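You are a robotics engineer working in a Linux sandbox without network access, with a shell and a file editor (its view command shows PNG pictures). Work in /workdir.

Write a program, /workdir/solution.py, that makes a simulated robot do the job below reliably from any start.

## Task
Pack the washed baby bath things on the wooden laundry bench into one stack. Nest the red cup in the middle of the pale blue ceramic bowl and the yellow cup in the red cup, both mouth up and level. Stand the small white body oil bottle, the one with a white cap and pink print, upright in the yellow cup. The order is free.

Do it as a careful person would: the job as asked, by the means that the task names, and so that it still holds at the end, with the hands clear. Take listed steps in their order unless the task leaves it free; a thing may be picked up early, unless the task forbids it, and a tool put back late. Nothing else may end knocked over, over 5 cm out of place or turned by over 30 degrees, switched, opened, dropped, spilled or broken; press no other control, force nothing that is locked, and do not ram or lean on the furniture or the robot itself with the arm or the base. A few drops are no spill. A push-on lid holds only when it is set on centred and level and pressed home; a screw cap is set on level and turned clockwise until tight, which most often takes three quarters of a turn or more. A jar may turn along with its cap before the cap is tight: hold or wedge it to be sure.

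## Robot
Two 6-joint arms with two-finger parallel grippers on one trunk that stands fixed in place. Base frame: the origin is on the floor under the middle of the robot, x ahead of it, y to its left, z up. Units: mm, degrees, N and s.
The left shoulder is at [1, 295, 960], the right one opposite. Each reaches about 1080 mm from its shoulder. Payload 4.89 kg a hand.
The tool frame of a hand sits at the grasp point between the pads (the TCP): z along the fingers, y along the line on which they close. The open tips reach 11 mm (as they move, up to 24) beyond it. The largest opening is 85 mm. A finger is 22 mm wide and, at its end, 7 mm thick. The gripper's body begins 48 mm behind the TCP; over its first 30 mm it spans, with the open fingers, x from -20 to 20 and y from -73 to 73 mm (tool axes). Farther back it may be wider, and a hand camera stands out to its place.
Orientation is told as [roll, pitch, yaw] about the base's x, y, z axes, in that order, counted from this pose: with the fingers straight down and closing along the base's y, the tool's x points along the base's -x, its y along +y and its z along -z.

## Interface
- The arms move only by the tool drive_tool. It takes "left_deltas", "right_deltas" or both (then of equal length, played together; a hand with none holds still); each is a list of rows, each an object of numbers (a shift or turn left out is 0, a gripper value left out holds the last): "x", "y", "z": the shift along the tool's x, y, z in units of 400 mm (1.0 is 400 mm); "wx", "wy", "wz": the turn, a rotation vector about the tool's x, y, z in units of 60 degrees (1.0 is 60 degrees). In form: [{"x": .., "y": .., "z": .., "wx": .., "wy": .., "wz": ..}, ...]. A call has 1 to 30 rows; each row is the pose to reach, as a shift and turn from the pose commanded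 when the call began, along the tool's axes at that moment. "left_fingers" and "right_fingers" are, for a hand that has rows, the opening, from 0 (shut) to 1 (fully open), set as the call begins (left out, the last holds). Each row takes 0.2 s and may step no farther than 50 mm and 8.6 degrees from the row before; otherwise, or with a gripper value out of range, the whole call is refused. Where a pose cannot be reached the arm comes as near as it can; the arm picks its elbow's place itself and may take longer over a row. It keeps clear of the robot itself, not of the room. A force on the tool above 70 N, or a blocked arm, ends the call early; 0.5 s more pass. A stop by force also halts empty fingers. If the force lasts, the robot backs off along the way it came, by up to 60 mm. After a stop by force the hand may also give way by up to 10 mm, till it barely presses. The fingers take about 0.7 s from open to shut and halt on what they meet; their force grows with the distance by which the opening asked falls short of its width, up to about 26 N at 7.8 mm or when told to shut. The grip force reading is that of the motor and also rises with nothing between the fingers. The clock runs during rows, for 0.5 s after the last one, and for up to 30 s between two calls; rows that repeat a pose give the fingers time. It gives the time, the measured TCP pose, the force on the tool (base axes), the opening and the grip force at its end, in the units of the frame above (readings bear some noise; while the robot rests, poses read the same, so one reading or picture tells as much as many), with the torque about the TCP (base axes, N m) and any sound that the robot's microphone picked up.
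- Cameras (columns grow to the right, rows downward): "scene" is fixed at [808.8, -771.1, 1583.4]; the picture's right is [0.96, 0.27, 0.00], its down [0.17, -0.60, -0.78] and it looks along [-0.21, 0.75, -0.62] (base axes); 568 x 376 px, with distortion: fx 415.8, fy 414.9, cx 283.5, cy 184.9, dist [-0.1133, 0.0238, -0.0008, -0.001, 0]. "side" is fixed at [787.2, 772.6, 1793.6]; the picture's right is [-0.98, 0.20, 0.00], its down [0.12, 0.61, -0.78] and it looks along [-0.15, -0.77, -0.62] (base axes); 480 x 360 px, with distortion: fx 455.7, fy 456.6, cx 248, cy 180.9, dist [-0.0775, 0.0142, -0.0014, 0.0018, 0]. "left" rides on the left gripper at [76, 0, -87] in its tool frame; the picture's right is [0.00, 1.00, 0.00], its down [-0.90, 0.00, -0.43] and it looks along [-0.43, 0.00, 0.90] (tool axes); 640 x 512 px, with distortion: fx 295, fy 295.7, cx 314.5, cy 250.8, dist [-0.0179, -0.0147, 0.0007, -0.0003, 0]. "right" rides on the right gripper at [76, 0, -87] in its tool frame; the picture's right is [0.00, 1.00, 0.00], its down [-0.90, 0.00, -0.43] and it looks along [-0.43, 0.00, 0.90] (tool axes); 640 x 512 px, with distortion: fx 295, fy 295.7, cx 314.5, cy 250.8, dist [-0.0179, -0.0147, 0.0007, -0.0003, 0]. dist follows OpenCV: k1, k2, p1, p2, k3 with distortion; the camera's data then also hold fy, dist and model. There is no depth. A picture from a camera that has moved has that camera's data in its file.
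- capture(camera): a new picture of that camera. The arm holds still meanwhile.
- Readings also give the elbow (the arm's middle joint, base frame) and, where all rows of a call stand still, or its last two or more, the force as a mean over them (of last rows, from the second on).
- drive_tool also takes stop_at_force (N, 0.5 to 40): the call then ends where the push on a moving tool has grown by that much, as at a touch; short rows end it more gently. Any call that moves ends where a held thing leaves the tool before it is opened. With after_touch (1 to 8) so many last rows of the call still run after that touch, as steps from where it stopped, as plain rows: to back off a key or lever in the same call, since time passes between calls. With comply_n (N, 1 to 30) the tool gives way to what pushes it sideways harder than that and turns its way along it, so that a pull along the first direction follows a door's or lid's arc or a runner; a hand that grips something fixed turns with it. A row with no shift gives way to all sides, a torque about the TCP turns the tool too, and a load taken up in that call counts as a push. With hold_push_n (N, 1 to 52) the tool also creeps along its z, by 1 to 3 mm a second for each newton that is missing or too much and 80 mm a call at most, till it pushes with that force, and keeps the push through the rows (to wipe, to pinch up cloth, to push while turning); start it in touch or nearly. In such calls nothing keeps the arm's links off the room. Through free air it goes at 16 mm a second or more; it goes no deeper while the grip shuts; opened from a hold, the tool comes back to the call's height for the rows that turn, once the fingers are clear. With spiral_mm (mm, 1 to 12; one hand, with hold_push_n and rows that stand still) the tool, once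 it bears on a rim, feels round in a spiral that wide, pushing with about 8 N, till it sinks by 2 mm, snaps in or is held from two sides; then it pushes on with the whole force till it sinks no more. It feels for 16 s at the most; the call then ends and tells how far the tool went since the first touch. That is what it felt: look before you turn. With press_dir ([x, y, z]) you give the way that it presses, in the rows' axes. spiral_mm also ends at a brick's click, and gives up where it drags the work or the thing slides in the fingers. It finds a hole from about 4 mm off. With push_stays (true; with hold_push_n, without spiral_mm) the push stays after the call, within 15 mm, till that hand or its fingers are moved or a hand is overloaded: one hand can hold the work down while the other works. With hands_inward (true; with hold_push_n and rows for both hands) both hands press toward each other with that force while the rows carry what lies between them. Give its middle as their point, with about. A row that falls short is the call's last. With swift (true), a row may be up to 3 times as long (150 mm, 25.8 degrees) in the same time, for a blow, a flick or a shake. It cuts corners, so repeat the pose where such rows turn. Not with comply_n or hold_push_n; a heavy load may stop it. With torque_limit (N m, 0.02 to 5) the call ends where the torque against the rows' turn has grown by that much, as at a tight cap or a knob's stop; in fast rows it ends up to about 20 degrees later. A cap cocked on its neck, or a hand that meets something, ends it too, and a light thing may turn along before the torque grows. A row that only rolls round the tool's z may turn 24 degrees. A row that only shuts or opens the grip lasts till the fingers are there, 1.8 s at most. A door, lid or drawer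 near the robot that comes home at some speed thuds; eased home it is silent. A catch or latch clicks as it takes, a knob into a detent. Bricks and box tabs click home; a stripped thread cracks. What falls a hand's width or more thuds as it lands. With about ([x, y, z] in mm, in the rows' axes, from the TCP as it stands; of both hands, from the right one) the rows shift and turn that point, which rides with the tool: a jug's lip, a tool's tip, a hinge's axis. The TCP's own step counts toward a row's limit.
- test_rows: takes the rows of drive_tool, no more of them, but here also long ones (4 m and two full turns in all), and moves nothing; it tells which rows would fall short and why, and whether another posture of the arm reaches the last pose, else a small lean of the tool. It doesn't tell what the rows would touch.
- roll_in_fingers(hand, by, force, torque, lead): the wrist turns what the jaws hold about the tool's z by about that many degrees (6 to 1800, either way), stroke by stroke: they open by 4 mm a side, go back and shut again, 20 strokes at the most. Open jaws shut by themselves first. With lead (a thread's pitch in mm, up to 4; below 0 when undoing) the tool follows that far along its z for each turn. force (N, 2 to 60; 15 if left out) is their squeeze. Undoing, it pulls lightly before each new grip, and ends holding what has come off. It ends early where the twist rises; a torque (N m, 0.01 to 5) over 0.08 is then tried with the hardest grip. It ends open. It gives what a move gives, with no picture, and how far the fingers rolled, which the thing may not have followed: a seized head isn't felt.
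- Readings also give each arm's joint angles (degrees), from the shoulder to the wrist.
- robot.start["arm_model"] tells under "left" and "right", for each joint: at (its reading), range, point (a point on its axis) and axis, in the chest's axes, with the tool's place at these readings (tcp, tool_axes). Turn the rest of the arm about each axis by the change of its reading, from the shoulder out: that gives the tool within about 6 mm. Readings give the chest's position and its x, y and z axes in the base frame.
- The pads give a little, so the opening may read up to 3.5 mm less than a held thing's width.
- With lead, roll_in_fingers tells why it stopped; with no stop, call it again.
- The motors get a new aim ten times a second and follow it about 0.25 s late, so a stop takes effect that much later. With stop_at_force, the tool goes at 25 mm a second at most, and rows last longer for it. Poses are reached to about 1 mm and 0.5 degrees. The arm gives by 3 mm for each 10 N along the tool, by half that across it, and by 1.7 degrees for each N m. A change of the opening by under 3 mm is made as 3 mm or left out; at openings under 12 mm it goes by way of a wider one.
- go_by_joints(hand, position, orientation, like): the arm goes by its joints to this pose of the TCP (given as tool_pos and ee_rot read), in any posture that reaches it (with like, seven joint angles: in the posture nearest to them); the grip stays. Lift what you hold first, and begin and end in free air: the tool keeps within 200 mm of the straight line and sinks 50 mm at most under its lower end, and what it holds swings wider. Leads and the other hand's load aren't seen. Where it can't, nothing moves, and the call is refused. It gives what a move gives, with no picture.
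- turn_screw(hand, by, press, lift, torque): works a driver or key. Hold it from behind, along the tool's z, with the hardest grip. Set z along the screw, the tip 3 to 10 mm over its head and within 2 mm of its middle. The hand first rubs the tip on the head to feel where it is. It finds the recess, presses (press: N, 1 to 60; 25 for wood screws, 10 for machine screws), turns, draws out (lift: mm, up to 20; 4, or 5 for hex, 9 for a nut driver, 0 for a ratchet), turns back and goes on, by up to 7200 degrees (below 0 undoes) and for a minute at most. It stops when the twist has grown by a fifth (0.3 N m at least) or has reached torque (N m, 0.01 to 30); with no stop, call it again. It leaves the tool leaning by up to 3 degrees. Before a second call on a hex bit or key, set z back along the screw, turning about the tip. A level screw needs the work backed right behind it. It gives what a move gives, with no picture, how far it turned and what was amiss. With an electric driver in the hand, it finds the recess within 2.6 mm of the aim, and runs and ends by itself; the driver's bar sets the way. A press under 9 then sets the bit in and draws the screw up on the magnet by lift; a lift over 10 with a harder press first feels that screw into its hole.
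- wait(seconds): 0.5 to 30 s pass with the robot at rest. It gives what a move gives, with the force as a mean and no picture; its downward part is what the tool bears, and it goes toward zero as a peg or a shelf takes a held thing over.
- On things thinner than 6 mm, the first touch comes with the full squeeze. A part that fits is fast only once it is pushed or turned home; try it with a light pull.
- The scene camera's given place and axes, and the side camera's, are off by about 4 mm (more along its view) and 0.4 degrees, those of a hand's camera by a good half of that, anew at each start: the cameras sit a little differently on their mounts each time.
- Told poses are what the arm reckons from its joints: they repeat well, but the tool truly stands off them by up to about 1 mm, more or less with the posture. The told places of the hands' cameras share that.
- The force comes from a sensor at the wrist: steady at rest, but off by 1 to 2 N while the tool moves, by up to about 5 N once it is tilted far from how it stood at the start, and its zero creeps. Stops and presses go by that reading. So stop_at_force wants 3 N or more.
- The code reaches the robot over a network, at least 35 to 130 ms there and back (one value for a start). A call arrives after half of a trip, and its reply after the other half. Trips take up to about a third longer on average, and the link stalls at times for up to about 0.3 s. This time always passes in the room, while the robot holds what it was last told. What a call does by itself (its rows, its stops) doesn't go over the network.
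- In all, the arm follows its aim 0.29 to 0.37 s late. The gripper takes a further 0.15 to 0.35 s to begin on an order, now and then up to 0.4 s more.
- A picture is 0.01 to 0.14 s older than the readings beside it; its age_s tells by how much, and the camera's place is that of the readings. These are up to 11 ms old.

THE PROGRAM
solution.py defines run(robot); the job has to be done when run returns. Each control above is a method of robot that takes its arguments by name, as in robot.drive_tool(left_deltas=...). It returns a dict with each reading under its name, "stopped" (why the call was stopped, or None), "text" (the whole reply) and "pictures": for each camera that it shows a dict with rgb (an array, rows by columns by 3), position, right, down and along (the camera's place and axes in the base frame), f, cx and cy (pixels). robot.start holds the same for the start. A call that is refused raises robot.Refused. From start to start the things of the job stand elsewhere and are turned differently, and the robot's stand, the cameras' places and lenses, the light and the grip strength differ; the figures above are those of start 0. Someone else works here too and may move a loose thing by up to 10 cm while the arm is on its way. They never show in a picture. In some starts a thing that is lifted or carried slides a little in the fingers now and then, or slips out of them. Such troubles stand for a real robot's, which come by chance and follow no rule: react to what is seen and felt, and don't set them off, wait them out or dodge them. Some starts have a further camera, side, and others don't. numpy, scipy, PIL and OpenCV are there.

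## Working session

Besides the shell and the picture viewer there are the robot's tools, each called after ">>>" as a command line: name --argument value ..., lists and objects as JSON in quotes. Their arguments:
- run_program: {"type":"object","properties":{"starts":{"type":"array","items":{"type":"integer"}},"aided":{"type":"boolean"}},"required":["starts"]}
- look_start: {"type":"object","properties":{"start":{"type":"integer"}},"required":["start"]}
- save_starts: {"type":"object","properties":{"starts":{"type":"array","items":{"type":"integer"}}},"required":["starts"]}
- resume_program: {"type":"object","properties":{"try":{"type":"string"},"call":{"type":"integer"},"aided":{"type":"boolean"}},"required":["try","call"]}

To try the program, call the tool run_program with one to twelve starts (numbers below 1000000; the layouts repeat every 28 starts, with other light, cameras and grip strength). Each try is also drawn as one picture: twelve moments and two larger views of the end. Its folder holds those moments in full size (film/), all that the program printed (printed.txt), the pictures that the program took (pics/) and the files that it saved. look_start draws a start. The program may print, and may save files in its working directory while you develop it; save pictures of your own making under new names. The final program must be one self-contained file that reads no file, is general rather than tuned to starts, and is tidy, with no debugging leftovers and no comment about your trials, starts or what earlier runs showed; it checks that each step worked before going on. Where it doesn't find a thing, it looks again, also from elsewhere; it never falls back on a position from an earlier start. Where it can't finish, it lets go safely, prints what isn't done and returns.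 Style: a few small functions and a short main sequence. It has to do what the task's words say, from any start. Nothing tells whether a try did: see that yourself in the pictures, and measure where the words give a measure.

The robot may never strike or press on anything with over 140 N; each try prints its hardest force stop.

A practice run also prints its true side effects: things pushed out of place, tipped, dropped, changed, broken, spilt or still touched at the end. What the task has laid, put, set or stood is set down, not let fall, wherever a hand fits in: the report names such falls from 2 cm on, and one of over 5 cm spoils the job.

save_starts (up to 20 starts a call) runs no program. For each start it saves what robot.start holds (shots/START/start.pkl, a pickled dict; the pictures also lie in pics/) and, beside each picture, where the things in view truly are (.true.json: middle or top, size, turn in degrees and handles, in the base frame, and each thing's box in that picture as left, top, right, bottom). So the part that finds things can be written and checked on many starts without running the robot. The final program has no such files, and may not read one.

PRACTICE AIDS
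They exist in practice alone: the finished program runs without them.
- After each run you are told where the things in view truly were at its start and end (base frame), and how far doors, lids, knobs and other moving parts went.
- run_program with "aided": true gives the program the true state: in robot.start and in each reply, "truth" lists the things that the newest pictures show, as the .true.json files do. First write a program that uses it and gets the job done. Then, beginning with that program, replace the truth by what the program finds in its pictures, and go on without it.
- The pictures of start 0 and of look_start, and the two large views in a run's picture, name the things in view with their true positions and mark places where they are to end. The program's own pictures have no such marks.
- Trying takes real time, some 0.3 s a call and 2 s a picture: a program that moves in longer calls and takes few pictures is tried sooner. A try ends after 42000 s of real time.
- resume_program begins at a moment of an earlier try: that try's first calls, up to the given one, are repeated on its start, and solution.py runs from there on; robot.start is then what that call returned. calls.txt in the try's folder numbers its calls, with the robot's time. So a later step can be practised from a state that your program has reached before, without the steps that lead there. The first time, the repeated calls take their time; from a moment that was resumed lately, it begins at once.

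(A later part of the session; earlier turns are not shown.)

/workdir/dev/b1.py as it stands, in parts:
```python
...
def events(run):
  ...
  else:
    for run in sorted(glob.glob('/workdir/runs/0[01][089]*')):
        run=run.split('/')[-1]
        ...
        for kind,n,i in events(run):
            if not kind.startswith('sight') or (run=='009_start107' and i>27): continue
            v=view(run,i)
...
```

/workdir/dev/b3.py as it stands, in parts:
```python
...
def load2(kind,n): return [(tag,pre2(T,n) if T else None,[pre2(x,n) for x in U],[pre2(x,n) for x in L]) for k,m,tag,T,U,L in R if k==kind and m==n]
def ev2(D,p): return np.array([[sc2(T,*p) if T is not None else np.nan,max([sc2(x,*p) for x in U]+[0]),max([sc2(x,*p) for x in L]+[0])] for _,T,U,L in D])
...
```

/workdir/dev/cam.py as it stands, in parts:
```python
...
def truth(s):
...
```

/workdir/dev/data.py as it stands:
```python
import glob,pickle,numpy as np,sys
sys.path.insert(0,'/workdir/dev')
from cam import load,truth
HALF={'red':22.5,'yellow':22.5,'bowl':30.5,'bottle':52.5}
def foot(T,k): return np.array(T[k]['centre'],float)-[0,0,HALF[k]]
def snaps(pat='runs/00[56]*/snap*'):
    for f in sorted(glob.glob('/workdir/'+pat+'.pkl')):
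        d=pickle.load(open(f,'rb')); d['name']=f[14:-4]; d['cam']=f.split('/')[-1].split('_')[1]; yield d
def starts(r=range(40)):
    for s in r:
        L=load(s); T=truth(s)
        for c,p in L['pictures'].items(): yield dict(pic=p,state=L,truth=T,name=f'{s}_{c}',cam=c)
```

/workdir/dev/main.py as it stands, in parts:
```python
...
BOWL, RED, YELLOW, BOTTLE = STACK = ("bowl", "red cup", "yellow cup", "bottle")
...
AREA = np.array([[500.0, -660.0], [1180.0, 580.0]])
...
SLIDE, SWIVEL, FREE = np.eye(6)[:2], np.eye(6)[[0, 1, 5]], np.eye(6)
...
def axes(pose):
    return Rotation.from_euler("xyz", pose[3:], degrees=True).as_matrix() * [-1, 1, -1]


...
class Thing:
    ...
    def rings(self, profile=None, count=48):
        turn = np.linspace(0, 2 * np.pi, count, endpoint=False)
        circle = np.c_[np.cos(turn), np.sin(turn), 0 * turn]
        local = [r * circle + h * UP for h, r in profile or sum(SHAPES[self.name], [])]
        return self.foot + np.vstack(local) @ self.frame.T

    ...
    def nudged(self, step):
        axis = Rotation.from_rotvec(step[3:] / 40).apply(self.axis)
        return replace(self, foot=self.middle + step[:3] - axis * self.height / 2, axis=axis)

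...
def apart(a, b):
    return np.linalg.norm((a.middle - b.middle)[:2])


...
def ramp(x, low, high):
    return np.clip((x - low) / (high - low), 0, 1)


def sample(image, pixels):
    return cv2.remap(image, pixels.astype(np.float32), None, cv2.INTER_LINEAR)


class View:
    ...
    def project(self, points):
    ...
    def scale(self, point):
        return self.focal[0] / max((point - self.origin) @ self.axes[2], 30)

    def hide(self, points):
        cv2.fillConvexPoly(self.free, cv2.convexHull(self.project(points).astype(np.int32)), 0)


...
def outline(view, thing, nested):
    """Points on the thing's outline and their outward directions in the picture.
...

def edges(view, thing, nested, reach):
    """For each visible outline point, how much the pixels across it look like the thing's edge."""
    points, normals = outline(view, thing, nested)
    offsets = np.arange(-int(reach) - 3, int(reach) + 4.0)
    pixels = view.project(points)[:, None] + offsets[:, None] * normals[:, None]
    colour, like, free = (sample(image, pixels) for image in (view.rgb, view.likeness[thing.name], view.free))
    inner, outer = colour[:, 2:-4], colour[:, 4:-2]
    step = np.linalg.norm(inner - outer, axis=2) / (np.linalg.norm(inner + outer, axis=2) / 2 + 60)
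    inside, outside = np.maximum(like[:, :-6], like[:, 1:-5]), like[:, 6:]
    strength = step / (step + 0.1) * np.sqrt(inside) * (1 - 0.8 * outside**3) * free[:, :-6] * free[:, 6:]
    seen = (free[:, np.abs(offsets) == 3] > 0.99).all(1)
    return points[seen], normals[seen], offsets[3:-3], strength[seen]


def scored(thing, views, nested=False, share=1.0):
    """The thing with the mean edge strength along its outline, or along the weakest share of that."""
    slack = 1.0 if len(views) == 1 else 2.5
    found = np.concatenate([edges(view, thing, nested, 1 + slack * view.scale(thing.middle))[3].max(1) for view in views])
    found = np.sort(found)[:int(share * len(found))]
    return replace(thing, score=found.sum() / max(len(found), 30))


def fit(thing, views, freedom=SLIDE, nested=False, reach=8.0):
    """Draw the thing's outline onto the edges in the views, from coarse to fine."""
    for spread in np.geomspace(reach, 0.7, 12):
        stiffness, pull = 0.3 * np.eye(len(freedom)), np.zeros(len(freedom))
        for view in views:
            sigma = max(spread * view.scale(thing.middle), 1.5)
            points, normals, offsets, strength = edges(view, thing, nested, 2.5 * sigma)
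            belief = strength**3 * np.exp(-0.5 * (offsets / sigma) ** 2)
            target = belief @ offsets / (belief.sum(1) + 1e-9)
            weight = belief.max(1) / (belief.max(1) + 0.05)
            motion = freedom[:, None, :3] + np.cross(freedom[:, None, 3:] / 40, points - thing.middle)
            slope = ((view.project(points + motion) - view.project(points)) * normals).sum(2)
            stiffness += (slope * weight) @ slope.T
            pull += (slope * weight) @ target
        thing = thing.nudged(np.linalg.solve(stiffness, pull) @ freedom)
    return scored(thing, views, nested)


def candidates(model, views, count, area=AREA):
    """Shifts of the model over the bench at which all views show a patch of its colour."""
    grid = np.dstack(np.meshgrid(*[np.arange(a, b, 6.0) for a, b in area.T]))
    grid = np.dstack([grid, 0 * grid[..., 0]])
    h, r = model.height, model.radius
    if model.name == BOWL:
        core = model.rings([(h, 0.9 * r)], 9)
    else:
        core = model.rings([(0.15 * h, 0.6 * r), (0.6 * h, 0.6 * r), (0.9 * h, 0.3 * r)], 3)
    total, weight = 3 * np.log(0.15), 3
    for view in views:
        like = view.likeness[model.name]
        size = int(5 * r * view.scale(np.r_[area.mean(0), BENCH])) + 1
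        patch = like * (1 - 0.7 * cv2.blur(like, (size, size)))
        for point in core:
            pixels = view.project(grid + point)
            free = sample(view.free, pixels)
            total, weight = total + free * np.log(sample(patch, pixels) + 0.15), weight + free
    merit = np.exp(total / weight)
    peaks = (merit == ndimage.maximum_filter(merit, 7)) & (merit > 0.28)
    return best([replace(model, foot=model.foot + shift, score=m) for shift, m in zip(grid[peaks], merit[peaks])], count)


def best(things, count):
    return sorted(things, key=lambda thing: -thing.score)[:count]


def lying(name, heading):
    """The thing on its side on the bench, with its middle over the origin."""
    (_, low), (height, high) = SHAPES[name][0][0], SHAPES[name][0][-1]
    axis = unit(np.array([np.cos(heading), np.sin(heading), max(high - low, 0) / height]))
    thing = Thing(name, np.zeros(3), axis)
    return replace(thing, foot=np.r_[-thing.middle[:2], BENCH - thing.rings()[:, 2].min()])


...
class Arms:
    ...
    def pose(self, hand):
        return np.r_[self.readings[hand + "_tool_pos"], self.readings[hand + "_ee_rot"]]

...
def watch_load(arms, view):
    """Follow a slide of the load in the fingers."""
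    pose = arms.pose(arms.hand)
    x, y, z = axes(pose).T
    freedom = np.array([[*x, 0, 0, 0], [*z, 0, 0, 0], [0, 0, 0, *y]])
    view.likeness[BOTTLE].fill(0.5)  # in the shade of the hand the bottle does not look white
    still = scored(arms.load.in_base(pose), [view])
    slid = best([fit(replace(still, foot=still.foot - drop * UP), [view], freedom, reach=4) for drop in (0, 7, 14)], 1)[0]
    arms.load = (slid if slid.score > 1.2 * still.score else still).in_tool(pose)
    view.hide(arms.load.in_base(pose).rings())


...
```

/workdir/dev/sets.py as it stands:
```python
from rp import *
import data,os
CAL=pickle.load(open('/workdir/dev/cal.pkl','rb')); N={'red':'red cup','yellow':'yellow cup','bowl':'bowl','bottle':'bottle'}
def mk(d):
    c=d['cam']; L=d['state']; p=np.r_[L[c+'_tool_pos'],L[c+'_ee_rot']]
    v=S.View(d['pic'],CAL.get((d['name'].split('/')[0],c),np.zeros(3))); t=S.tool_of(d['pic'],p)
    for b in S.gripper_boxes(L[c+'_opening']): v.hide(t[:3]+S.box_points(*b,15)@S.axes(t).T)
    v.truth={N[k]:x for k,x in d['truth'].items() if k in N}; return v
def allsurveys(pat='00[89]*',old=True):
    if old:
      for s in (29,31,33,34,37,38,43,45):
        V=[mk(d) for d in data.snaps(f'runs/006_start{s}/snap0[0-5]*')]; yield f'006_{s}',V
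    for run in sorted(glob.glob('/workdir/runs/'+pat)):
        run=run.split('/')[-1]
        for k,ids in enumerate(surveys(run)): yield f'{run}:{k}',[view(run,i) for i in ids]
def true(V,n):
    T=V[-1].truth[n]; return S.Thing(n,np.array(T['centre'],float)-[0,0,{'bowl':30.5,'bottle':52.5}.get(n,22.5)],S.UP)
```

```bash
cd /workdir/dev; cat > b4.py <<'E'
from sets import *
from scipy import ndimage
def merit(model,views,lo,hi,sup):
    grid=np.dstack(np.meshgrid(*[np.arange(a,b,6.0) for a,b in S.AREA.T])); grid=np.dstack([grid,0*grid[...,0]])
    h,r=model.height,model.radius; core=model.rings([(0.15*h,0.6*r),(0.6*h,0.6*r),(0.9*h,0.3*r)],3)
    total,weight=3*np.log(.15),3
    for v in views:
        R,G,B=cv2.split(v.rgb+1); like=S.ramp(B/R,lo,hi)*S.ramp(B,25,85)
        size=int(5*r*v.scale(np.r_[S.AREA.mean(0),900]))+1; patch=like*(1-sup*cv2.blur(like,(size,size)))
        for p in core:
            px=v.project(grid+p); f=S.sample(v.free,px); total,weight=total+f*np.log(S.sample(patch,px)+.15),weight+f
    return grid,np.exp(total/weight)
for tag,V in allsurveys('010_start11[146]',old=False):
    vs=[V[i] for i in (0,2,3,5)]; t=true(V,'bottle')
    if t.foot[2]>903: continue
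    line=tag
    for p in ((.52,.9,.7),(.58,.78,.7),(.58,.78,.4),(.58,.78,0)):
        g,m=merit(S.Thing('bottle',900*S.UP,S.UP),vs,*p); d=np.linalg.norm(g[...,:2]-t.foot[:2],axis=2); mt=m[d<4.5].max()
        pk=(m==ndimage.maximum_filter(m,7))
        line+=' | %.2f rank %4d peakd %2.0f pk %2d'%(mt,(m>mt).sum(),d[pk].min(),(m[pk]>m[pk][d[pk].argmin()]).sum())
    print(line)
E
python b4.py
```

```text
010_start111:0 | 0.66 rank    1 peakd  9 pk  0 | 0.70 rank    1 peakd  9 pk  0 | 0.80 rank    1 peakd  9 pk  0 | 0.93 rank   77 peakd  9 pk 50
010_start111:1 | 0.65 rank    1 peakd  9 pk  0 | 0.70 rank    2 peakd  9 pk  0 | 0.79 rank    1 peakd  9 pk  0 | 0.90 rank    1 peakd  9 pk  0
010_start114:0 | 0.59 rank    8 peakd  7 pk  0 | 0.59 rank   11 peakd  7 pk  1 | 0.73 rank    9 peakd  8 pk  1 | 0.91 rank  116 peakd 12 pk 39
010_start114:1 | 0.50 rank  162 peakd 15 pk  1 | 0.51 rank  113 peakd 15 pk  1 | 0.58 rank  774 peakd 15 pk  4 | 0.68 rank 1530 peakd 15 pk 41
010_start114:2 | 0.54 rank   20 peakd  8 pk  2 | 0.55 rank   18 peakd  8 pk  2 | 0.63 rank  384 peakd  8 pk  8 | 0.74 rank 1530 peakd  8 pk 165
010_start114:3 | 0.58 rank    3 peakd  7 pk  0 | 0.59 rank    5 peakd 12 pk  0 | 0.72 rank    4 peakd 12 pk  0 | 0.89 rank   24 peakd 12 pk  1
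010_start114:4 | 0.58 rank   12 peakd  7 pk  1 | 0.59 rank    9 peakd  7 pk  1 | 0.73 rank    9 peakd  8 pk  1 | 0.92 rank   83 peakd 12 pk  2
010_start114:5 | 0.56 rank   14 peakd  7 pk  0 | 0.57 rank   12 peakd  8 pk  0 | 0.70 rank   19 peakd  8 pk  0 | 0.86 rank  248 peakd 12 pk  2
010_start114:6 | 0.62 rank    2 peakd  7 pk  0 | 0.63 rank    2 peakd  7 pk  0 | 0.77 rank    2 peakd  7 pk  0 | 0.95 rank   20 peakd  8 pk  0
010_start116:0 | 0.55 rank   29 peakd  6 pk  5 | 0.52 rank   66 peakd  6 pk  8 | 0.70 rank   43 peakd  6 pk  1 | 0.92 rank  137 peakd  6 pk 37
010_start116:1 | 0.48 rank  238 peakd 12 pk 15 | 0.46 rank  598 peakd 18 pk 23 | 0.66 rank  169 peakd 18 pk  4 | 0.91 rank   76 peakd 18 pk  4
010_start116:2 | 0.52 rank   68 peakd  6 pk 11 | 0.49 rank  186 peakd  7 pk 19 | 0.70 rank   30 peakd  7 pk  3 | 0.98 rank    7 peakd  6 pk  0
010_start116:3 | 0.51 rank   86 peakd  6 pk 13 | 0.49 rank  214 peakd 12 pk 22 | 0.68 rank   43 peakd 12 pk  6 | 0.93 rank   25 peakd 18 pk  2
010_start116:4 | 0.49 rank  227 peakd  6 pk 12 | 0.46 rank  537 peakd 14 pk 21 | 0.66 rank  174 peakd 18 pk  8 | 0.91 rank   91 peakd 18 pk  3
010_start116:5 | 0.49 rank  207 peakd  6 pk 13 | 0.46 rank  530 peakd 12 pk 25 | 0.67 rank  117 peakd 12 pk  6 | 0.93 rank   54 peakd 12 pk  1
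010_start116:6 | 0.50 rank  145 peakd  9 pk 14 | 0.48 rank  280 peakd  7 pk 23 | 0.69 rank   42 peakd  7 pk  6 | 0.97 rank   19 peakd  6 pk  0
010_start116:7 | 0.51 rank   58 peakd  6 pk  8 | 0.48 rank  256 peakd 12 pk 21 | 0.67 rank   75 peakd 12 pk  7 | 0.91 rank   57 peakd 12 pk  1
```

```bash
cd /workdir/dev; cat > b5.py <<'E'
from b3 import *
for kind,n in (('survey','bowl'),('survey','red cup'),('survey','yellow cup'),('sight1','red cup'),('sight1','yellow cup'),('sight2','red cup'),('sight2','yellow cup'),('nest','red cup'),('nest','yellow cup'),('nest','bottle'),('survey','bottle'),('sight1','bottle'),('sight2','bottle')):
    D=load2(kind,n); line='%-7s%-11s%3d'%(kind,n,len(D))
    for p in ((.015,10,0,0,1,.75,0),(.015,10,0,.5,1,.75,0),(.015,10,.5,0,1,.75,0),(.015,10,1,0,1,.75,0)):
        X=ev2(D,p); line+=' | %.2f %.2f riv %.2f %.2f'%(np.nanmin(X[:,0]),np.nanmedian(X[:,0]),X[:,1].max(),X[:,2].max())
    print(line)
E
python b5.py
```

```text
survey bowl        82 | 0.87 0.95 riv 0.50 0.00 | 0.74 0.92 riv 0.33 0.00 | 0.87 0.95 riv 0.51 0.00 | 0.89 0.96 riv 0.52 0.00
survey red cup     36 | 0.53 0.85 riv 0.41 0.00 | 0.53 0.84 riv 0.28 0.00 | 0.56 0.85 riv 0.41 0.00 | 0.60 0.85 riv 0.43 0.00
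survey yellow cup  38 | 0.62 0.88 riv 0.25 0.49 | 0.61 0.88 riv 0.20 0.44 | 0.71 0.89 riv 0.29 0.52 | 0.83 0.92 riv 0.33 0.56
sight1 red cup     21 | 0.73 0.86 riv 0.10 0.00 | 0.73 0.86 riv 0.07 0.00 | 0.77 0.87 riv 0.23 0.00 | 0.83 0.90 riv 0.36 0.00
sight1 yellow cup  22 | 0.76 0.91 riv 0.06 0.00 | 0.76 0.91 riv 0.04 0.00 | 0.81 0.92 riv 0.20 0.00 | 0.88 0.95 riv 0.36 0.00
sight2 red cup     21 | 0.50 0.87 riv 0.12 0.00 | 0.49 0.86 riv 0.09 0.00 | 0.55 0.89 riv 0.29 0.00 | 0.59 0.91 riv 0.45 0.00
sight2 yellow cup  21 | 0.67 0.88 riv 0.22 0.00 | 0.66 0.87 riv 0.16 0.00 | 0.78 0.90 riv 0.27 0.00 | 0.89 0.93 riv 0.44 0.00
nest   red cup     82 | 0.29 0.47 riv 0.00 0.00 | 0.29 0.46 riv 0.00 0.00 | 0.46 0.65 riv 0.15 0.00 | 0.64 0.88 riv 0.30 0.00
nest   yellow cup  46 | 0.35 0.70 riv 0.00 0.00 | 0.35 0.70 riv 0.00 0.00 | 0.49 0.80 riv 0.38 0.00 | 0.64 0.91 riv 0.75 0.00
nest   bottle      43 | 0.65 0.78 riv 0.11 0.00 | 0.51 0.64 riv 0.08 0.00 | 0.68 0.81 riv 0.18 0.00 | 0.71 0.83 riv 0.31 0.00
survey bottle      64 | 0.40 0.67 riv 0.37 0.59 | 0.27 0.66 riv 0.30 0.53 | 0.47 0.73 riv 0.41 0.61 | 0.49 0.78 riv 0.54 0.63
sight1 bottle      36 | 0.34 0.68 riv 0.34 0.00 | 0.25 0.66 riv 0.29 0.00 | 0.46 0.77 riv 0.39 0.00 | 0.58 0.87 riv 0.46 0.00
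sight2 bottle      34 | 0.24 0.53 riv 0.36 0.00 | 0.21 0.38 riv 0.32 0.00 | 0.49 0.65 riv 0.43 0.00 | 0.70 0.83 riv 0.50 0.00
```

```bash
cd /workdir/dev; python - <<'E'
s=open('main.py').read()
a=s.index("def edges("); b=s.index("def candidates(")
s=s[:a]+'''def edges(view, thing, nested, reach):
    """For each visible outline point and each offset across it, how surely the thing's edge runs there, and how sharply."""
    points, normals = outline(view, thing, nested)
    offsets = np.arange(-int(reach) - 3, int(reach) + 4.0)
    pixels = view.project(points)[:, None] + offsets[:, None] * normals[:, None]
    like, free = sample(view.likeness[thing.name], pixels), sample(view.free, pixels)
    across, along = (view.contrast(pixels[:, 3:-3], way[:, None]) for way in (normals, normals[:, ::-1] * [-1, 1]))
    # The bottle's white is a poor guide, and none at all in the shade of the hand.
    trust = 1.0 if thing.name != BOTTLE else 0.5 * (view.scale(thing.middle) < 1.1)
    colour = 1 - trust * (1 - np.sqrt(np.maximum(like[:, :-6], like[:, 1:-5])))
    sure = across**2 / (across**2 + 10 * along**2 + 0.015**2) * colour * free[:, :-6] * free[:, 6:]
    sharp = sure * across / (across + 0.1) * (1 - 0.6 * trust * like[:, 6:] ** 2)
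    seen = (free[:, np.abs(offsets) == 3] > 0.99).all(1)
    return points[seen], normals[seen], offsets[3:-3], sure[seen], sharp[seen]


def scored(thing, views, nested=False):
    """The thing with a score from 0 to 1 for how well the weaker three quarters of its outline show."""
    slack = 1.0 if len(views) == 1 else 2.5
    found = np.concatenate([edges(view, thing, nested, 1 + slack * view.scale(thing.middle))[3].max(1) for view in views])
    found = np.sort(found)[:len(found) * 3 // 4]
    return replace(thing, score=found.sum() / max(len(found), 25))


def fit(thing, views, freedom=SLIDE, nested=False, reach=8.0):
    """Draw the thing's outline onto the edges in the views, from coarse to fine."""
    for spread in np.geomspace(reach, 0.7, 12):
        stiffness, pull = 0.3 * np.eye(len(freedom)), np.zeros(len(freedom))
        for view in views:
            sigma = max(spread * view.scale(thing.middle), 1.5)
            points, normals, offsets, _, sharp = edges(view, thing, nested, 2.5 * sigma)
            belief = sharp**3 * np.exp(-0.5 * (offsets / sigma) ** 2)
            target = belief @ offsets / (belief.sum(1) + 1e-9)
            weight = belief.max(1) / (belief.max(1) + 0.02)
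            motion = freedom[:, None, :3] + np.cross(freedom[:, None, 3:] / 40, points - thing.middle)
            slope = ((view.project(points + motion) - view.project(points)) * normals).sum(2)
            stiffness += (slope * weight) @ slope.T
            pull += (slope * weight) @ target
        thing = thing.nudged(np.linalg.solve(stiffness, pull) @ freedom)
    return scored(thing, views, nested)


'''+s[b:]
s=s.replace('''    def hide(self, points):''','''    def contrast(self, pixels, step):
        ahead, behind = sample(self.rgb, pixels + step), sample(self.rgb, pixels - step)
        return np.linalg.norm(ahead - behind, axis=2) / (np.linalg.norm(ahead + behind, axis=2) / 2 + 60)

    def hide(self, points):''')
s=s.replace("(1 - 0.7 * cv2.blur","(1 - 0.55 * cv2.blur")
s=s.replace("    view.likeness[BOTTLE].fill(0.5)  # in the shade of the hand the bottle does not look white\n","")
open('main.py','w').write(s)
E
cat > r1.py <<'E'
from sets import *
import sys,time
names=sys.argv[1].split(','); pat=sys.argv[2] if len(sys.argv)>2 else '0[01][089]*'
st={n:[] for n in names}
for tag,V in allsurveys(pat,old=len(sys.argv)<3):
    vs=[V[i] for i in (0,2,3,5)]
    for n in names:
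        t=true(V,n)
        if (t.foot[2]>903 and n!='bowl') or V[-1].truth[n]['tilt']>5: continue
        up=[S.fit(c,vs) for c in S.candidates(S.Thing(n,S.BENCH*S.UP,S.UP),vs,20)]
        g=[c for h in np.arange(12)*np.pi/6 for c in S.candidates(S.lying(n,h),vs,3)] if n!='bowl' else []
        ly=[S.fit(c,vs,S.SWIVEL) for c in S.best(g,24)]
        m=lambda L: max([x.score for x in L]+[0]); b=S.best([x for x in up if S.apart(x,t)<12],1)
        r=(m(b),S.apart(b[0],t) if b else 99,m([x for x in up if S.apart(x,t)>=12]),m([x for x in ly if S.apart(x,t)>40]),m([x for x in ly if S.apart(x,t)<=40]))
        st[n].append(r)
        if r[0]<max(r[2:])+.08 or r[1]>5: print(tag,n,np.round(r,2),flush=True)
for n in names:
    X=np.array(st[n]); print(n,len(X),'score min/med',X[:,0].min().round(2),np.median(X[:,0]).round(2),'err med/max',np.median(X[:,1]).round(1),X[:,1].max().round(1),'riv',X[:,2:].max(0).round(2),'margin same',(X[:,0]-X[:,4]).min().round(2))
E
(python r1.py bottle > o1.txt &  python r1.py "bowl,red cup,yellow cup" > o2.txt; wait); cat o1.txt o2.txt
```

```text
006_34 bottle [ 0.63 10.1   0.29  0.6   0.  ]
010_start114:1 bottle [0.51 1.74 0.33 0.54 0.  ]
010_start114:2 bottle [0.56 1.12 0.4  0.54 0.  ]
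010_start116:0 bottle [0.52 0.94 0.35 0.53 0.  ]
010_start116:1 bottle [0.47 1.05 0.31 0.51 0.  ]
010_start116:2 bottle [0.53 0.74 0.37 0.48 0.  ]
010_start116:3 bottle [0.54 0.85 0.39 0.52 0.  ]
010_start116:4 bottle [0.47 0.58 0.3  0.52 0.  ]
010_start116:5 bottle [0.48 1.11 0.33 0.51 0.  ]
010_start116:6 bottle [0.49 0.96 0.33 0.52 0.  ]
bottle 64 score min/med 0.47 0.74 err med/max 1.8 10.1 riv [0.5  0.6  0.41] margin same 0.32
bowl 82 score min/med 0.86 0.95 err med/max 1.2 4.0 riv [0.49 0.   0.  ] margin same 0.86
red cup 36 score min/med 0.52 0.85 err med/max 1.3 3.5 riv [0.41 0.5  0.66] margin same 0.16
yellow cup 38 score min/med 0.62 0.88 err med/max 1.4 3.3 riv [0.3  0.49 0.66] margin same 0.13
```

```bash
cd /workdir/dev; cat > r2.py <<'E'
from sets import *
from b1 import events
from dataclasses import replace
import sys
rng=np.random.default_rng(0); st={}
for run in sorted(glob.glob('/workdir/runs/0[01][089]*')):
    run=run.split('/')[-1]
    if run[:3]<'008': continue
    for kind,n,i in events(run):
        if kind=='stack' or (kind=='load')!=(sys.argv[1]=='l') or (run=='009_start107' and i>25): continue
        v=view(run,i)
        if v.truth[n]['tilt']>4: continue
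        t=true([v],n)
        if np.linalg.norm((t.middle-v.pose[:3])[:2])>30: continue
        if kind!='load':
            a=rng.uniform(0,7); tr=S.fit(replace(t,foot=t.foot+5*np.array([np.cos(a),np.sin(a),0])),[v],reach=5); riv=[0]
            for a in np.arange(8)*np.pi/4:
                x0=replace(t,foot=t.foot+rng.uniform(45,90)*np.array([np.cos(a),np.sin(a),0])); x=S.fit(x0,[v],reach=5)
                if S.apart(x,x0)<14: riv.append(x.score)
            r=(tr.score,S.apart(tr,t),max(riv))
            if r[0]<.6 or r[1]>3.5: print(run,i,kind,n,np.round(r,2))
        else:
            x,y,z=S.axes(v.pose).T; F=np.array([[*x,0,0,0],[*z,0,0,0],[0,0,0,*y]])
            def go(b):
                s=S.scored(b,[v]); f=S.best([S.fit(replace(b,foot=b.foot-d*S.UP),[v],F,reach=4) for d in (0,7,14)],1)[0]; return s.score,f.score,np.linalg.norm((f.foot-t.foot)[:2]),abs((f.foot-t.foot)[2]),f.tilt
            r=go(t)+go(replace(t,foot=t.foot+8*S.UP))+go(t.nudged(np.r_[0,0,0,y*.2*40]))
            if n=='bottle': print(run[-3:],int(round(v.pose[4])),'  |  '.join('%.2f %.2f %2.0f %2.0f %2.0f'%r[k:k+5] for k in (0,5,10)))
        st.setdefault((kind,n),[]).append(r)
for k,X in st.items(): X=np.array(X); print(k,len(X),'\n  min',X.min(0).round(2),'\n  med',np.median(X,0).round(2),'\n  max',X.max(0).round(2))
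E
(python r2.py s > o1.txt &  python r2.py l > o2.txt; wait); cat o1.txt o2.txt
```

```text
010_start114 42 sight1 bottle [0.59 0.25 0.27]
010_start115 16 sight2 red cup [0.5  1.28 0.1 ]
('sight1', 'red cup') 21 
  min [0.73 0.34 0.  ] 
  med [0.85 1.37 0.01] 
  max [0.95 2.87 0.05]
('sight2', 'red cup') 21 
  min [0.5  0.44 0.  ] 
  med [0.87 1.46 0.07] 
  max [0.93 2.75 0.18]
('sight1', 'yellow cup') 22 
  min [0.76 0.1  0.  ] 
  med [0.91 1.23 0.  ] 
  max [0.95 2.47 0.04]
('sight2', 'yellow cup') 21 
  min [0.67 0.22 0.  ] 
  med [0.88 1.03 0.03] 
  max [0.92 2.08 0.13]
('sight1', 'bottle') 36 
  min [0.59 0.05 0.15] 
  med [0.88 1.23 0.33] 
  max [0.96 2.3  0.47]
('sight2', 'bottle') 34 
  min [0.69 0.17 0.15] 
  med [0.85 1.37 0.37] 
  max [0.94 2.4  0.52]
t33 -55 0.82 0.81  0  0  0  |  0.57 0.81  0  0  0  |  0.56 0.81  0  0  0
100 -45 0.86 0.87  1  0  2  |  0.59 0.82  2  2  0  |  0.66 0.87  1  0  2
101 -35 0.70 0.71  1  0  0  |  0.45 0.72  1  0  0  |  0.50 0.71  1  0  0
102 -25 0.86 0.88  2  2  2  |  0.62 0.88  2  2  2  |  0.58 0.88  2  2  2
103 -45 0.75 0.74  1  0  2  |  0.48 0.73  1  0  2  |  0.54 0.74  0  0  2
104 -25 0.83 0.90  2  1  4  |  0.60 0.90  2  1  4  |  0.53 0.90  2  1  4
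105 -15 0.82 0.76  4  7  1  |  0.60 0.82  2  3  1  |  0.51 0.82  2  3  1
106 0 0.85 0.80  1  3  4  |  0.67 0.80  1  3  4  |  0.39 0.80  1  3  4
107 -15 0.88 0.85  0  0  1  |  0.65 0.85  0  0  1  |  0.56 0.85  0  0  1
108 -35 0.87 0.86  1  0  2  |  0.50 0.86  1  0  2  |  0.63 0.87  1  0  2
109 -35 0.79 0.80  0  0  1  |  0.45 0.79  0  0  1  |  0.60 0.80  0  0  1
110 -25 0.78 0.76  1  2  6  |  0.61 0.77  1  2  4  |  0.56 0.76  1  2  6
111 -15 0.86 0.79  5  9  7  |  0.64 0.79  5  9  7  |  0.52 0.79  5  9  7
112 0 0.86 0.90  1  2  2  |  0.67 0.90  1  2  2  |  0.38 0.90  1  2  2
113 0 0.79 0.78  2  7  7  |  0.56 0.78  2  7  7  |  0.31 0.78  2  7  7
114 -25 0.79 0.79  2  2  2  |  0.61 0.80  2  2  3  |  0.60 0.79  2  2  2
115 -45 0.70 0.84  1  1  2  |  0.43 0.84  1  1  2  |  0.39 0.84  1  1  2
117 -35 0.82 0.85  0  0  2  |  0.50 0.85  0  0  2  |  0.60 0.85  0  0  2
119 65 0.56 0.61  6 18  4  |  0.39 0.60  3 11  5  |  0.41 0.63  6 17  5
119 0 0.93 0.92  1  1  0  |  0.56 0.92  1  1  0  |  0.36 0.92  1  1  0
('load', 'red cup') 22 
  min [0.66 0.65 0.15 0.03 0.38 0.1  0.65 0.12 0.01 0.39 0.33 0.65 0.12 0.01
 0.35] 
  med [0.88 0.91 0.96 0.69 1.48 0.15 0.91 0.96 0.58 1.29 0.55 0.91 0.96 0.68
 1.5 ] 
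  max [0.94 0.97 2.98 2.7  4.2  0.26 0.97 2.98 2.7  4.2  0.86 0.97 2.98 2.7
 4.2 ]
('load', 'yellow cup') 21 
  min [0.36 0.37 0.05 0.02 0.24 0.   0.37 0.16 0.04 0.21 0.31 0.37 0.05 0.03
 0.2 ] 
  med [0.66 0.66 0.89 0.79 1.03 0.09 0.66 0.86 0.86 1.04 0.48 0.66 0.88 0.79
 1.04] 
  max [0.82 0.83 4.   3.99 3.57 0.27 0.83 4.11 4.06 3.66 0.68 0.83 3.68 3.8
 3.19]
('load', 'bottle') 20 
  min [0.56 0.61 0.   0.17 0.22 0.39 0.6  0.01 0.18 0.12 0.31 0.63 0.04 0.17
 0.21] 
  med [0.82 0.81 0.84 1.05 2.02 0.58 0.81 0.91 1.44 2.15 0.53 0.82 0.84 1.05
 1.79] 
  max [ 0.93  0.92  6.11 18.09  7.02  0.67  0.92  5.38 11.08  6.91  0.66  0.92
  5.95 17.2   7.01]
```

```bash
cd /workdir; grep -B9 -A3 'did not get' runs/010_start111/log.txt | cut -c1-200; grep -B8 -A2 'did not get' runs/010_start116/log.txt | cut -c1-200; cd dev; cat > r3.py <<'E'
from rp import *
import sys
for f in sorted(glob.glob('/workdir/runs/'+sys.argv[1]+'/log.txt')):
    held=None;pose=None;out=[];pos={};ref=None;prev=''
    L=open(f).read().split('\n')
    for k,l in enumerate(L):
        m=re.match(r'\s+\d+ t\d+ (left|right) (\[.*?\]) (\[.*?\]) Fz \S+ open (\S+) (\S+)',l)
        if m: pose=np.r_[eval(m[2]),eval(m[3])]; force=float(m[5]); 
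        if m and force<5: ref=None
        m=re.match(r'\s+\* (.*) (\[.*\])',l)
        if m:
            p=np.array(eval(m[2])); n=m[1]
            if force>5 and np.linalg.norm(p[:3]-pose[:3])<50 and p[2]>945+(20 if n=='bottle' else 0) and n!='bowl':
                r=(p[:3]-pose[:3])@S.axes(pose)
                if ref is None: ref=r
                elif np.abs(r-ref).max()>2.5: out.append(f'{n} slid {np.round(r-ref)} tilt {p[3]}')
            elif force<5 and n in pos and np.linalg.norm(p-pos[n])>9: out.append(f'{n} jump {np.round(p-pos[n]).astype(int).tolist()} hand {np.round(pose[:3]-pos[n][:3]).astype(int).tolist()}')
            pos[n]=p
        m=re.match(r"survey",l)
        if m and not pos:
            for n,x in re.findall(r"'([a-z ]+)@(\[.*?\])",l): pos[n]=np.r_[eval(x),0]
    print(f.split('/')[-2],out)
E
python r3.py '0[01][089]_start1*' | cut -c1-260
```

```text
   32 snap11 right
watch_stack ['bowl@[711.0, -24.0, 930.0] tilt 0 sc 0.68 err [0.1, -0.7, 0.5]', 'red cup@[711.0, -24.0, 926.0] tilt 0 sc 0.71 err [-0.3, -0.8, -0.5]']
plan_transfer ('yellow cup', 'right', 0.3, [0.0, -10.0, -10.0], None, 'room', 42.3)
   33 t79 right [708.7, -24.3, 1038.9] [0.0, -20.0, 14.7] Fz -0.8 open 80.8 0.0  
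   34 t84 right [712.5, -409.6, 998.8] [-0.1, -10.0, -9.8] Fz 0.2 open 80.8 0.0  
   35 snap12 right
sight yellow cup@[713.0, -411.0, 922.0] tilt 0 sc 0.75 err [0.2, -0.7, -0.5]
   36 t86 right [712.4, -410.6, 957.8] [0.3, -10.1, -9.9] Fz 2.1 open 81.2 0.9 stopped in row 4 (right hand): the force on the tool changed by as much as was asked; the commanded pose now l 
          * yellow cup [725.0, -342.0, 923.0, 2]
!! pick the right hand did not get where it was sent
   37 t91 right [430.3, -479.6, 1199.4] [0.0, 0.0, -0.1] Fz -0.3 open 80.8 0.1  
          * yellow cup [725.0, -342.0, 923.0, 0]
   38 t95 left [644.8, 80.0, 1240.3] [0.2, -15.1, 0.1] Fz -0.1 open 85.0 0.0  
survey (['bowl', 'red cup', 'yellow cup'], ['bowl@[653.0, 50.0, 930.0] tilt 0 sc 0.38 err [-0.7, -0.7, 0.5]', 'red cup@[654.0, 50.0, 926.0] tilt 0 sc 0.55 err [0.3, -0.0, -0.5]', 'yellow cup@[654.0, 4
plan_transfer ('bottle', 'left', 160.5, [-0.0, -45.0, -3.0], None, 'room', -15.9)
   139 t283 left [429.2, 478.6, 1199.3] [-0.1, -0.1, 0.1] Fz -0.1 open 62.3 0.1  
   140 t288 left [827.3, 101.9, 1100.9] [0.3, -34.1, -2.3] Fz 0.5 open 62.3 0.0  
   141 t291 left [953.5, -16.8, 1002.4] [-0.1, -45.0, -2.5] Fz 0.9 open 62.3 0.1  
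   142 snap52 left
sight bottle@[976.0, -15.0, 916.0] tilt 90 sc 0.55 err [183.4, -69.2, -36.0]
   143 t294 left [957.9, -13.6, 945.1] [-0.4, -45.0, -2.3] Fz 1.8 open 62.3 0.0 stopped in row 4 (left hand): the force on the tool changed by as much as was asked; the commanded pose now li 
!! pick the left hand did not get where it was sent
   144 t299 left [710.9, 215.6, 1178.0] [0.0, -24.5, -1.6] Fz 0.2 open 62.3 0.1  
   145 t303 left [429.7, 479.4, 1199.3] [0.0, -0.1, 0.0] Fz 0.2 open 62.3 0.1  
009_start100 []
009_start101 []
009_start102 []
009_start103 []
009_start104 ['red cup jump [-78, -10, 1, 0] hand [1, 0, 70]', 'yellow cup jump [1, 0, -9, -3] hand [1, -1, 30]']
009_start105 ['red cup jump [-29, -44, 1, 0] hand [-2, 0, 74]']
009_start106 ['red cup jump [52, 16, 1, 0] hand [-1, 0, 73]']
009_start107 ['yellow cup jump [3, 67, 1, 0] hand [1, -1, 77]']
010_start108 []
010_start109 []
010_start110 []
010_start111 ['yellow cup jump [12, 68, 1, 2] hand [-1, -1, 36]']
010_start112 []
010_start113 ['red cup jump [32, 63, 1, 0] hand [0, 0, 74]', 'red cup jump [6, 11, 0, 0] hand [-32, -63, 73]']
010_start114 ['red cup jump [18, -95, 1, 0] hand [-1, 1, 73]']
010_start115 ['red cup jump [-32, -58, 1, 0] hand [0, 0, 73]', 'red cup jump [-12, -23, 0, 0] hand [32, 58, 72]']
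010_start116 []
010_start117 ['red cup slid [-2.  0. -7.] tilt 2.0', 'red cup slid [-2.  1. -7.] tilt 2.0', 'red cup slid [-2.  0. -7.] tilt 3.0', 'yellow cup jump [1, 0, -10, 0] hand [-2, -2, 30]']
010_start118 []
010_start119 ['bottle jump [-41, -28, -40, 91] hand [-3, -4, 99]', 'bottle jump [6, -7, -1, -8] hand [5, -7, 22]']
```

```bash
cd /workdir; sed -n '/^plan_transfer/,/^plan_transfer (.bottle/p' runs/010_start117/log.txt | head -60 | cut -c1-190; grep -h -A12 '^watch_load yellow' runs/009_start104/log.txt | cut -c1-170
```

```text
plan_transfer ('red cup', 'left', 10.7, [9.0, -10.0, -70.0], None, 'room', 12.8)
   19 t45 left [430.9, 480.4, 1200.6] [0.1, 0.2, -0.3] Fz -0.4 open 85.2 0.1  
   20 t50 left [857.8, 150.1, 1101.5] [8.0, -9.2, -63.3] Fz -1.1 open 85.2 0.2  
   21 t52 left [911.1, 110.3, 991.8] [9.0, -9.8, -69.9] Fz -0.7 open 85.2 0.1  
   22 snap08 left
sight red cup@[912.0, 111.0, 922.0] tilt 0 sc 0.69 err [-1.1, 0.6, -0.5]
   23 t55 left [912.3, 111.0, 946.4] [9.0, -10.3, -69.9] Fz -0.3 open 85.2 0.1  
   24 snap09 left
sight red cup@[912.0, 110.0, 922.0] tilt 0 sc 0.70 err [-1.4, 0.1, -0.5]
   25 t58 left [912.3, 111.0, 946.7] [9.0, -10.3, -69.9] Fz -0.4 open 70.8 24.5  
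   26 t59 left [911.4, 110.6, 991.3] [9.0, -9.8, -70.3] Fz -1.3 open 69.6 19.7  
          * red cup [913.0, 109.0, 966.0, 1]
pick 
   27 t65 left [749.4, 52.5, 1146.6] [9.0, -10.1, -15.0] Fz -0.4 open 69.2 19.7  
          * red cup [752.0, 52.0, 1128.0, 2]
   28 t66 left [748.1, 53.9, 1037.1] [9.0, -10.1, -15.0] Fz -0.3 open 69.2 18.5  
          * red cup [751.0, 54.0, 1019.0, 2]
   29 snap10 left
watch_load red cup@[750.0, 53.0, 1018.0] tilt 2 sc 0.73 err [-0.6, -1.2, -1.2]
watch_stack ['bowl@[749.0, 54.0, 930.0] tilt 0 sc 0.73 err [-1.5, -0.0, 0.5]']
   30 t68 left [748.1, 55.3, 1031.5] [9.0, -7.7, -15.0] Fz -0.4 open 69.2 19.0  
          * red cup [750.0, 55.0, 1013.0, 3]
   31 snap11 left
watch_load red cup@[750.0, 54.0, 1012.0] tilt 0 sc 0.74 err [-0.4, -0.5, -0.9]
watch_stack ['bowl@[749.0, 54.0, 930.0] tilt 0 sc 0.73 err [-1.8, -0.2, 0.5]']
   32 t74 left [747.8, 54.2, 947.0] [8.8, -8.1, -14.9] Fz 0.6 open 69.2 18.7 stopped in row 20 (left hand): the force on the tool changed by as much as was asked; the commanded pose now l 
          * red cup [750.0, 54.0, 929.0, 3]
   33 t76 left [747.9, 54.5, 946.9] [8.8, -8.0, -14.9] Fz -0.9 open 78.0 0.1  
          * bowl [750.0, 52.0, 931.0, 1]
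          * red cup [749.0, 52.0, 927.0, 1]
   34 t78 left [747.2, 54.5, 1031.5] [8.8, -8.1, -14.9] Fz -1.4 open 78.4 0.0  
set_down (True, [747.7, 54.7, 945.9, 8.9, -7.9, -15.0])
place 
   35 snap12 left
watch_stack ['bowl@[748.0, 52.0, 930.0] tilt 0 sc 0.74 err [-2.1, -0.4, 0.5]', 'red cup@[747.0, 53.0, 926.0] tilt 0 sc 0.76 err [-1.3, -0.1, -0.5]']
plan_transfer ('yellow cup', 'right', 1.0, [-0.0, -20.0, 10.0], None, 'room', 40.7)
   36 t84 left [500.3, 385.0, 1192.0] [2.2, -1.7, -3.4] Fz -0.1 open 78.4 0.1  
   37 t86 left [430.1, 479.8, 1200.4] [-0.1, -0.2, 0.1] Fz 0.0 open 78.4 0.1  
   38 t88 left [430.1, 479.8, 1200.4] [-0.1, -0.2, 0.1] Fz -0.2 open 85.2 0.1  
   39 t90 right [429.4, -479.2, 1200.5] [-0.3, 0.0, -0.1] Fz 0.1 open 80.4 0.1  
   40 t95 right [732.1, -191.4, 998.6] [0.0, -19.9, 10.0] Fz 0.3 open 80.4 0.0  
   41 snap13 right
sight yellow cup@[736.0, -191.0, 922.0] tilt 0 sc 0.62 err [0.2, -0.0, -0.5]
   42 t98 right [733.5, -191.4, 952.2] [0.0, -19.9, 10.0] Fz 0.8 open 80.4 0.0  
   43 snap14 right
sight yellow cup@[737.0, -191.0, 922.0] tilt 0 sc 0.58 err [0.7, 0.4, -0.5]
   44 t101 right [733.5, -191.4, 952.6] [0.1, -20.3, 10.0] Fz 0.2 open 62.0 33.5  
   45 t102 right [733.3, -191.4, 997.4] [0.0, -19.7, 10.0] Fz -0.5 open 62.0 32.9  
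          * yellow cup [736.0, -191.0, 967.0, 1]
pick 
   46 t106 right [744.0, 51.8, 1043.0] [-0.3, -20.2, 30.3] Fz 0.0 open 62.0 33.2  
          * yellow cup [746.0, 53.0, 1013.0, 0]
   47 snap15 right
watch_load yellow cup@[747.0, 53.0, 1013.0] tilt 0 sc 0.65 err [0.6, 0.1, -0.2]
watch_stack ['bowl@[750.0, 52.0, 930.0] tilt 0 sc 0.70 err [-0.4, -0.4, 0.5]', 'red cup@[748.0, 53.0, 926.0] tilt 0 sc 0.72 err [0.1, 0.0, -0.5]']
   48 t111 right [745.9, 51.2, 970.8] [0.1, -20.1, 29.7] Fz 1.3 open 62.0 32.8 stopped in row 15 (right hand): the force on the tool changed by as much as was asked; the commanded pose now  
          * yellow cup [748.0, 53.0, 941.0, 0]
   49 t113 right [745.9, 51.2, 970.8] [0.1, -20.1, 29.7] Fz 0.5 open 68.4 0.2  
          * yellow cup [749.0, 53.0, 931.0, 0]
   50 t115 right [746.0, 51.9, 1045.5] [0.2, -19.7, 30.1] Fz 0.2 open 68.4 0.1  
watch_load yellow cup@[758.0, 6.0, 1012.0] tilt 0 sc 0.44 err [1.5, -0.2, -2.0]
watch_stack ['bowl@[764.0, 2.0, 930.0] tilt 0 sc 0.72 err [0.8, 0.2, 0.5]', 'red cup@[763.0, 3.0, 926.0] tilt 0 sc 0.68 err [0.2, -0.1, -0.5]']
   66 t144 right [762.8, 2.0, 969.5] [0.2, -10.4, 30.0] Fz 0.7 open 60.4 22.1 stopped in row 16 (right hand): the force on the tool changed by as much as was asked; the c
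          * yellow cup [762.0, 3.0, 940.0, 3]
   67 t146 right [762.8, 2.0, 969.5] [0.2, -10.4, 29.9] Fz -0.2 open 68.4 0.1  
          * yellow cup [763.0, 3.0, 931.0, 0]
   68 t148 right [762.2, 2.6, 1045.9] [0.1, -10.0, 30.0] Fz -0.8 open 68.4 0.0  
set_down (True, [762.0, 2.2, 961.1, 0.0, -10.0, 30.0])
place 
   69 snap22 right
watch_stack ['bowl@[764.0, 2.0, 930.0] tilt 0 sc 0.72 err [0.9, 0.1, 0.5]', 'red cup@[764.0, 3.0, 926.0] tilt 0 sc 0.54 err [0.7, 0.1, -0.5]', 'yellow cup@[764.0, 3.0, 93
plan_transfer ('bottle', 'right', 11.7, [0.0, -25.0, 20.0], None, 'room', 35.1)
   70 t151 right [762.2, 2.6, 1045.8] [0.1, -10.0, 30.5] Fz -0.7 open 62.4 0.0  
```

```bash
cd /workdir/dev; cat > r4.py <<'E'
from sets import *
from b1 import events
from dataclasses import replace
import sys
st={}
def test(tag,vs,T,kind):
    bowl=S.fit(true(vs,'bowl'),vs,reach=5); st.setdefault((kind,'bowl'),[]).append((bowl.score,S.apart(bowl,true(vs,'bowl')),0,0))
    prev=bowl; ins=[n for n in S.STACK[1:] if S.apart(true(vs,n),true(vs,'bowl'))<12 and T[n]['centre'][2]<970]
    for n in S.STACK[1:]:
        t=S.fit(S.Thing(n,prev.foot+4*S.UP,S.UP),vs,nested=True,reach=4)
        if n not in ins:
            if S.apart(true(vs,n),bowl)>30: st.setdefault((kind,n,'absent'),[]).append((t.score,S.apart(t,prev),0,0))
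            break
        f=S.fit(t,vs,S.FREE,nested=True,reach=2); top=n==ins[-1]
        st.setdefault((kind,n,'top' if top else 'under'),[]).append((t.score,S.apart(t,prev),f.tilt,f.score))
        if top and (f.tilt>7 or t.score<.5): print(tag,n,round(t.score,2),round(f.tilt),round(f.score,2),T[n]['tilt'])
        prev=t
if sys.argv[1]=='s':
  for tag,V in allsurveys('0[01][089]*',old=False): test(tag,[V[i] for i in (0,2,3,5)],V[-1].truth,'survey')
else:
  for run in sorted(glob.glob('/workdir/runs/0[01][089]*')):
    run=run.split('/')[-1]
    if run[:3]<'008': continue
    loads={i:n for k,n,i in events(run) if k=='load'}
    for kind,n,i in events(run):
        if kind!='stack' or (run=='009_start107' and i>25): continue
        v=view(run,i)
        if i in loads: v.hide(true([v],loads[i]).rings())
        test(f'{run}:{i}',[v],v.truth,'hover' if i in loads else 'after')
for k,X in sorted(st.items()): X=np.array(X); print(k,len(X),'min',X.min(0).round(2),'med',np.median(X,0).round(2),'max',X.max(0).round(2))
E
(python r4.py s > o1.txt &  python r4.py l > o2.txt; wait); cat o1.txt o2.txt
```

```text
010_start116:3 yellow cup 0.64 8 0.62 0
010_start116:7 yellow cup 0.66 9 0.67 0
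('survey', 'bottle', 'absent') 27 min [0.04 1.19 0.   0.  ] med [0.09 7.15 0.   0.  ] max [ 0.34 13.95  0.    0.  ]
('survey', 'bottle', 'top') 17 min [0.67 0.14 0.13 0.68] med [0.81 1.63 0.7  0.81] max [0.93 4.82 1.59 0.92]
('survey', 'bowl') 74 min [0.86 0.11 0.   0.  ] med [0.95 1.08 0.   0.  ] max [0.98 2.6  0.   0.  ]
('survey', 'red cup', 'absent') 28 min [0. 0. 0. 0.] med [0. 0. 0. 0.] max [0. 0. 0. 0.]
('survey', 'red cup', 'top') 2 min [0.89 0.66 3.14 0.89] med [0.9  0.7  3.56 0.9 ] max [0.9  0.74 3.98 0.9 ]
('survey', 'red cup', 'under') 44 min [0.31 0.28 2.52 0.3 ] med [ 0.47  1.48 10.37  0.47] max [ 0.79  3.52 18.09  0.79]
('survey', 'yellow cup', 'absent') 2 min [0. 0. 0. 0.] med [0. 0. 0. 0.] max [0. 0. 0. 0.]
('survey', 'yellow cup', 'top') 27 min [0.64 0.17 0.84 0.62] med [0.83 1.07 2.91 0.84] max [0.92 3.58 8.69 0.93]
('survey', 'yellow cup', 'under') 17 min [0.35 0.22 2.06 0.35] med [0.49 1.1  3.39 0.5 ] max [ 0.7   2.95 19.94  0.69]
009_start100:27 bottle 0.89 8 0.89 0
009_start103:19 bottle 0.88 9 0.87 0
010_start115:42 bottle 0.8 7 0.8 0
010_start116:14 red cup 0.92 9 0.92 0
('after', 'bottle', 'absent') 21 min [0.03 0.68 0.   0.  ] med [ 0.15 10.22  0.    0.  ] max [ 0.24 19.23  0.    0.  ]
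('after', 'bottle', 'top') 18 min [0.77 0.1  0.19 0.74] med [0.9  1.76 1.39 0.89] max [0.94 7.68 9.5  0.92]
('after', 'bowl') 60 min [0.78 0.04 0.   0.  ] med [0.95 1.07 0.   0.  ] max [0.98 2.92 0.   0.  ]
('after', 'red cup', 'top') 21 min [0.85 0.17 0.26 0.84] med [0.9  1.04 1.37 0.9 ] max [0.95 2.21 4.2  0.95]
('after', 'red cup', 'under') 39 min [0.36 0.19 0.12 0.37] med [0.62 1.01 1.37 0.61] max [0.89 2.79 4.62 0.87]
('after', 'yellow cup', 'absent') 21 min [0. 0. 0. 0.] med [0. 0. 0. 0.] max [0. 0. 0. 0.]
('after', 'yellow cup', 'top') 21 min [0.69 0.05 0.95 0.67] med [0.89 0.55 1.68 0.89] max [0.93 1.99 4.82 0.93]
('after', 'yellow cup', 'under') 18 min [0.58 0.18 0.12 0.59] med [0.64 0.77 2.63 0.63] max [0.69 2.54 9.12 0.67]
('hover', 'bowl') 62 min [0.74 0.11 0.   0.  ] med [0.95 1.09 0.   0.  ] max [0.97 2.86 0.   0.  ]
('hover', 'red cup', 'top') 21 min [0.78 0.1  0.41 0.76] med [0.86 0.99 3.12 0.86] max [0.94 2.53 9.25 0.93]
('hover', 'red cup', 'under') 19 min [0.38 0.04 0.25 0.4 ] med [0.73 0.98 1.52 0.71] max [0.9  2.69 6.97 0.9 ]
('hover', 'yellow cup', 'top') 19 min [0.7  0.07 0.31 0.73] med [0.9  0.53 2.47 0.89] max [0.93 1.44 6.66 0.94]
```

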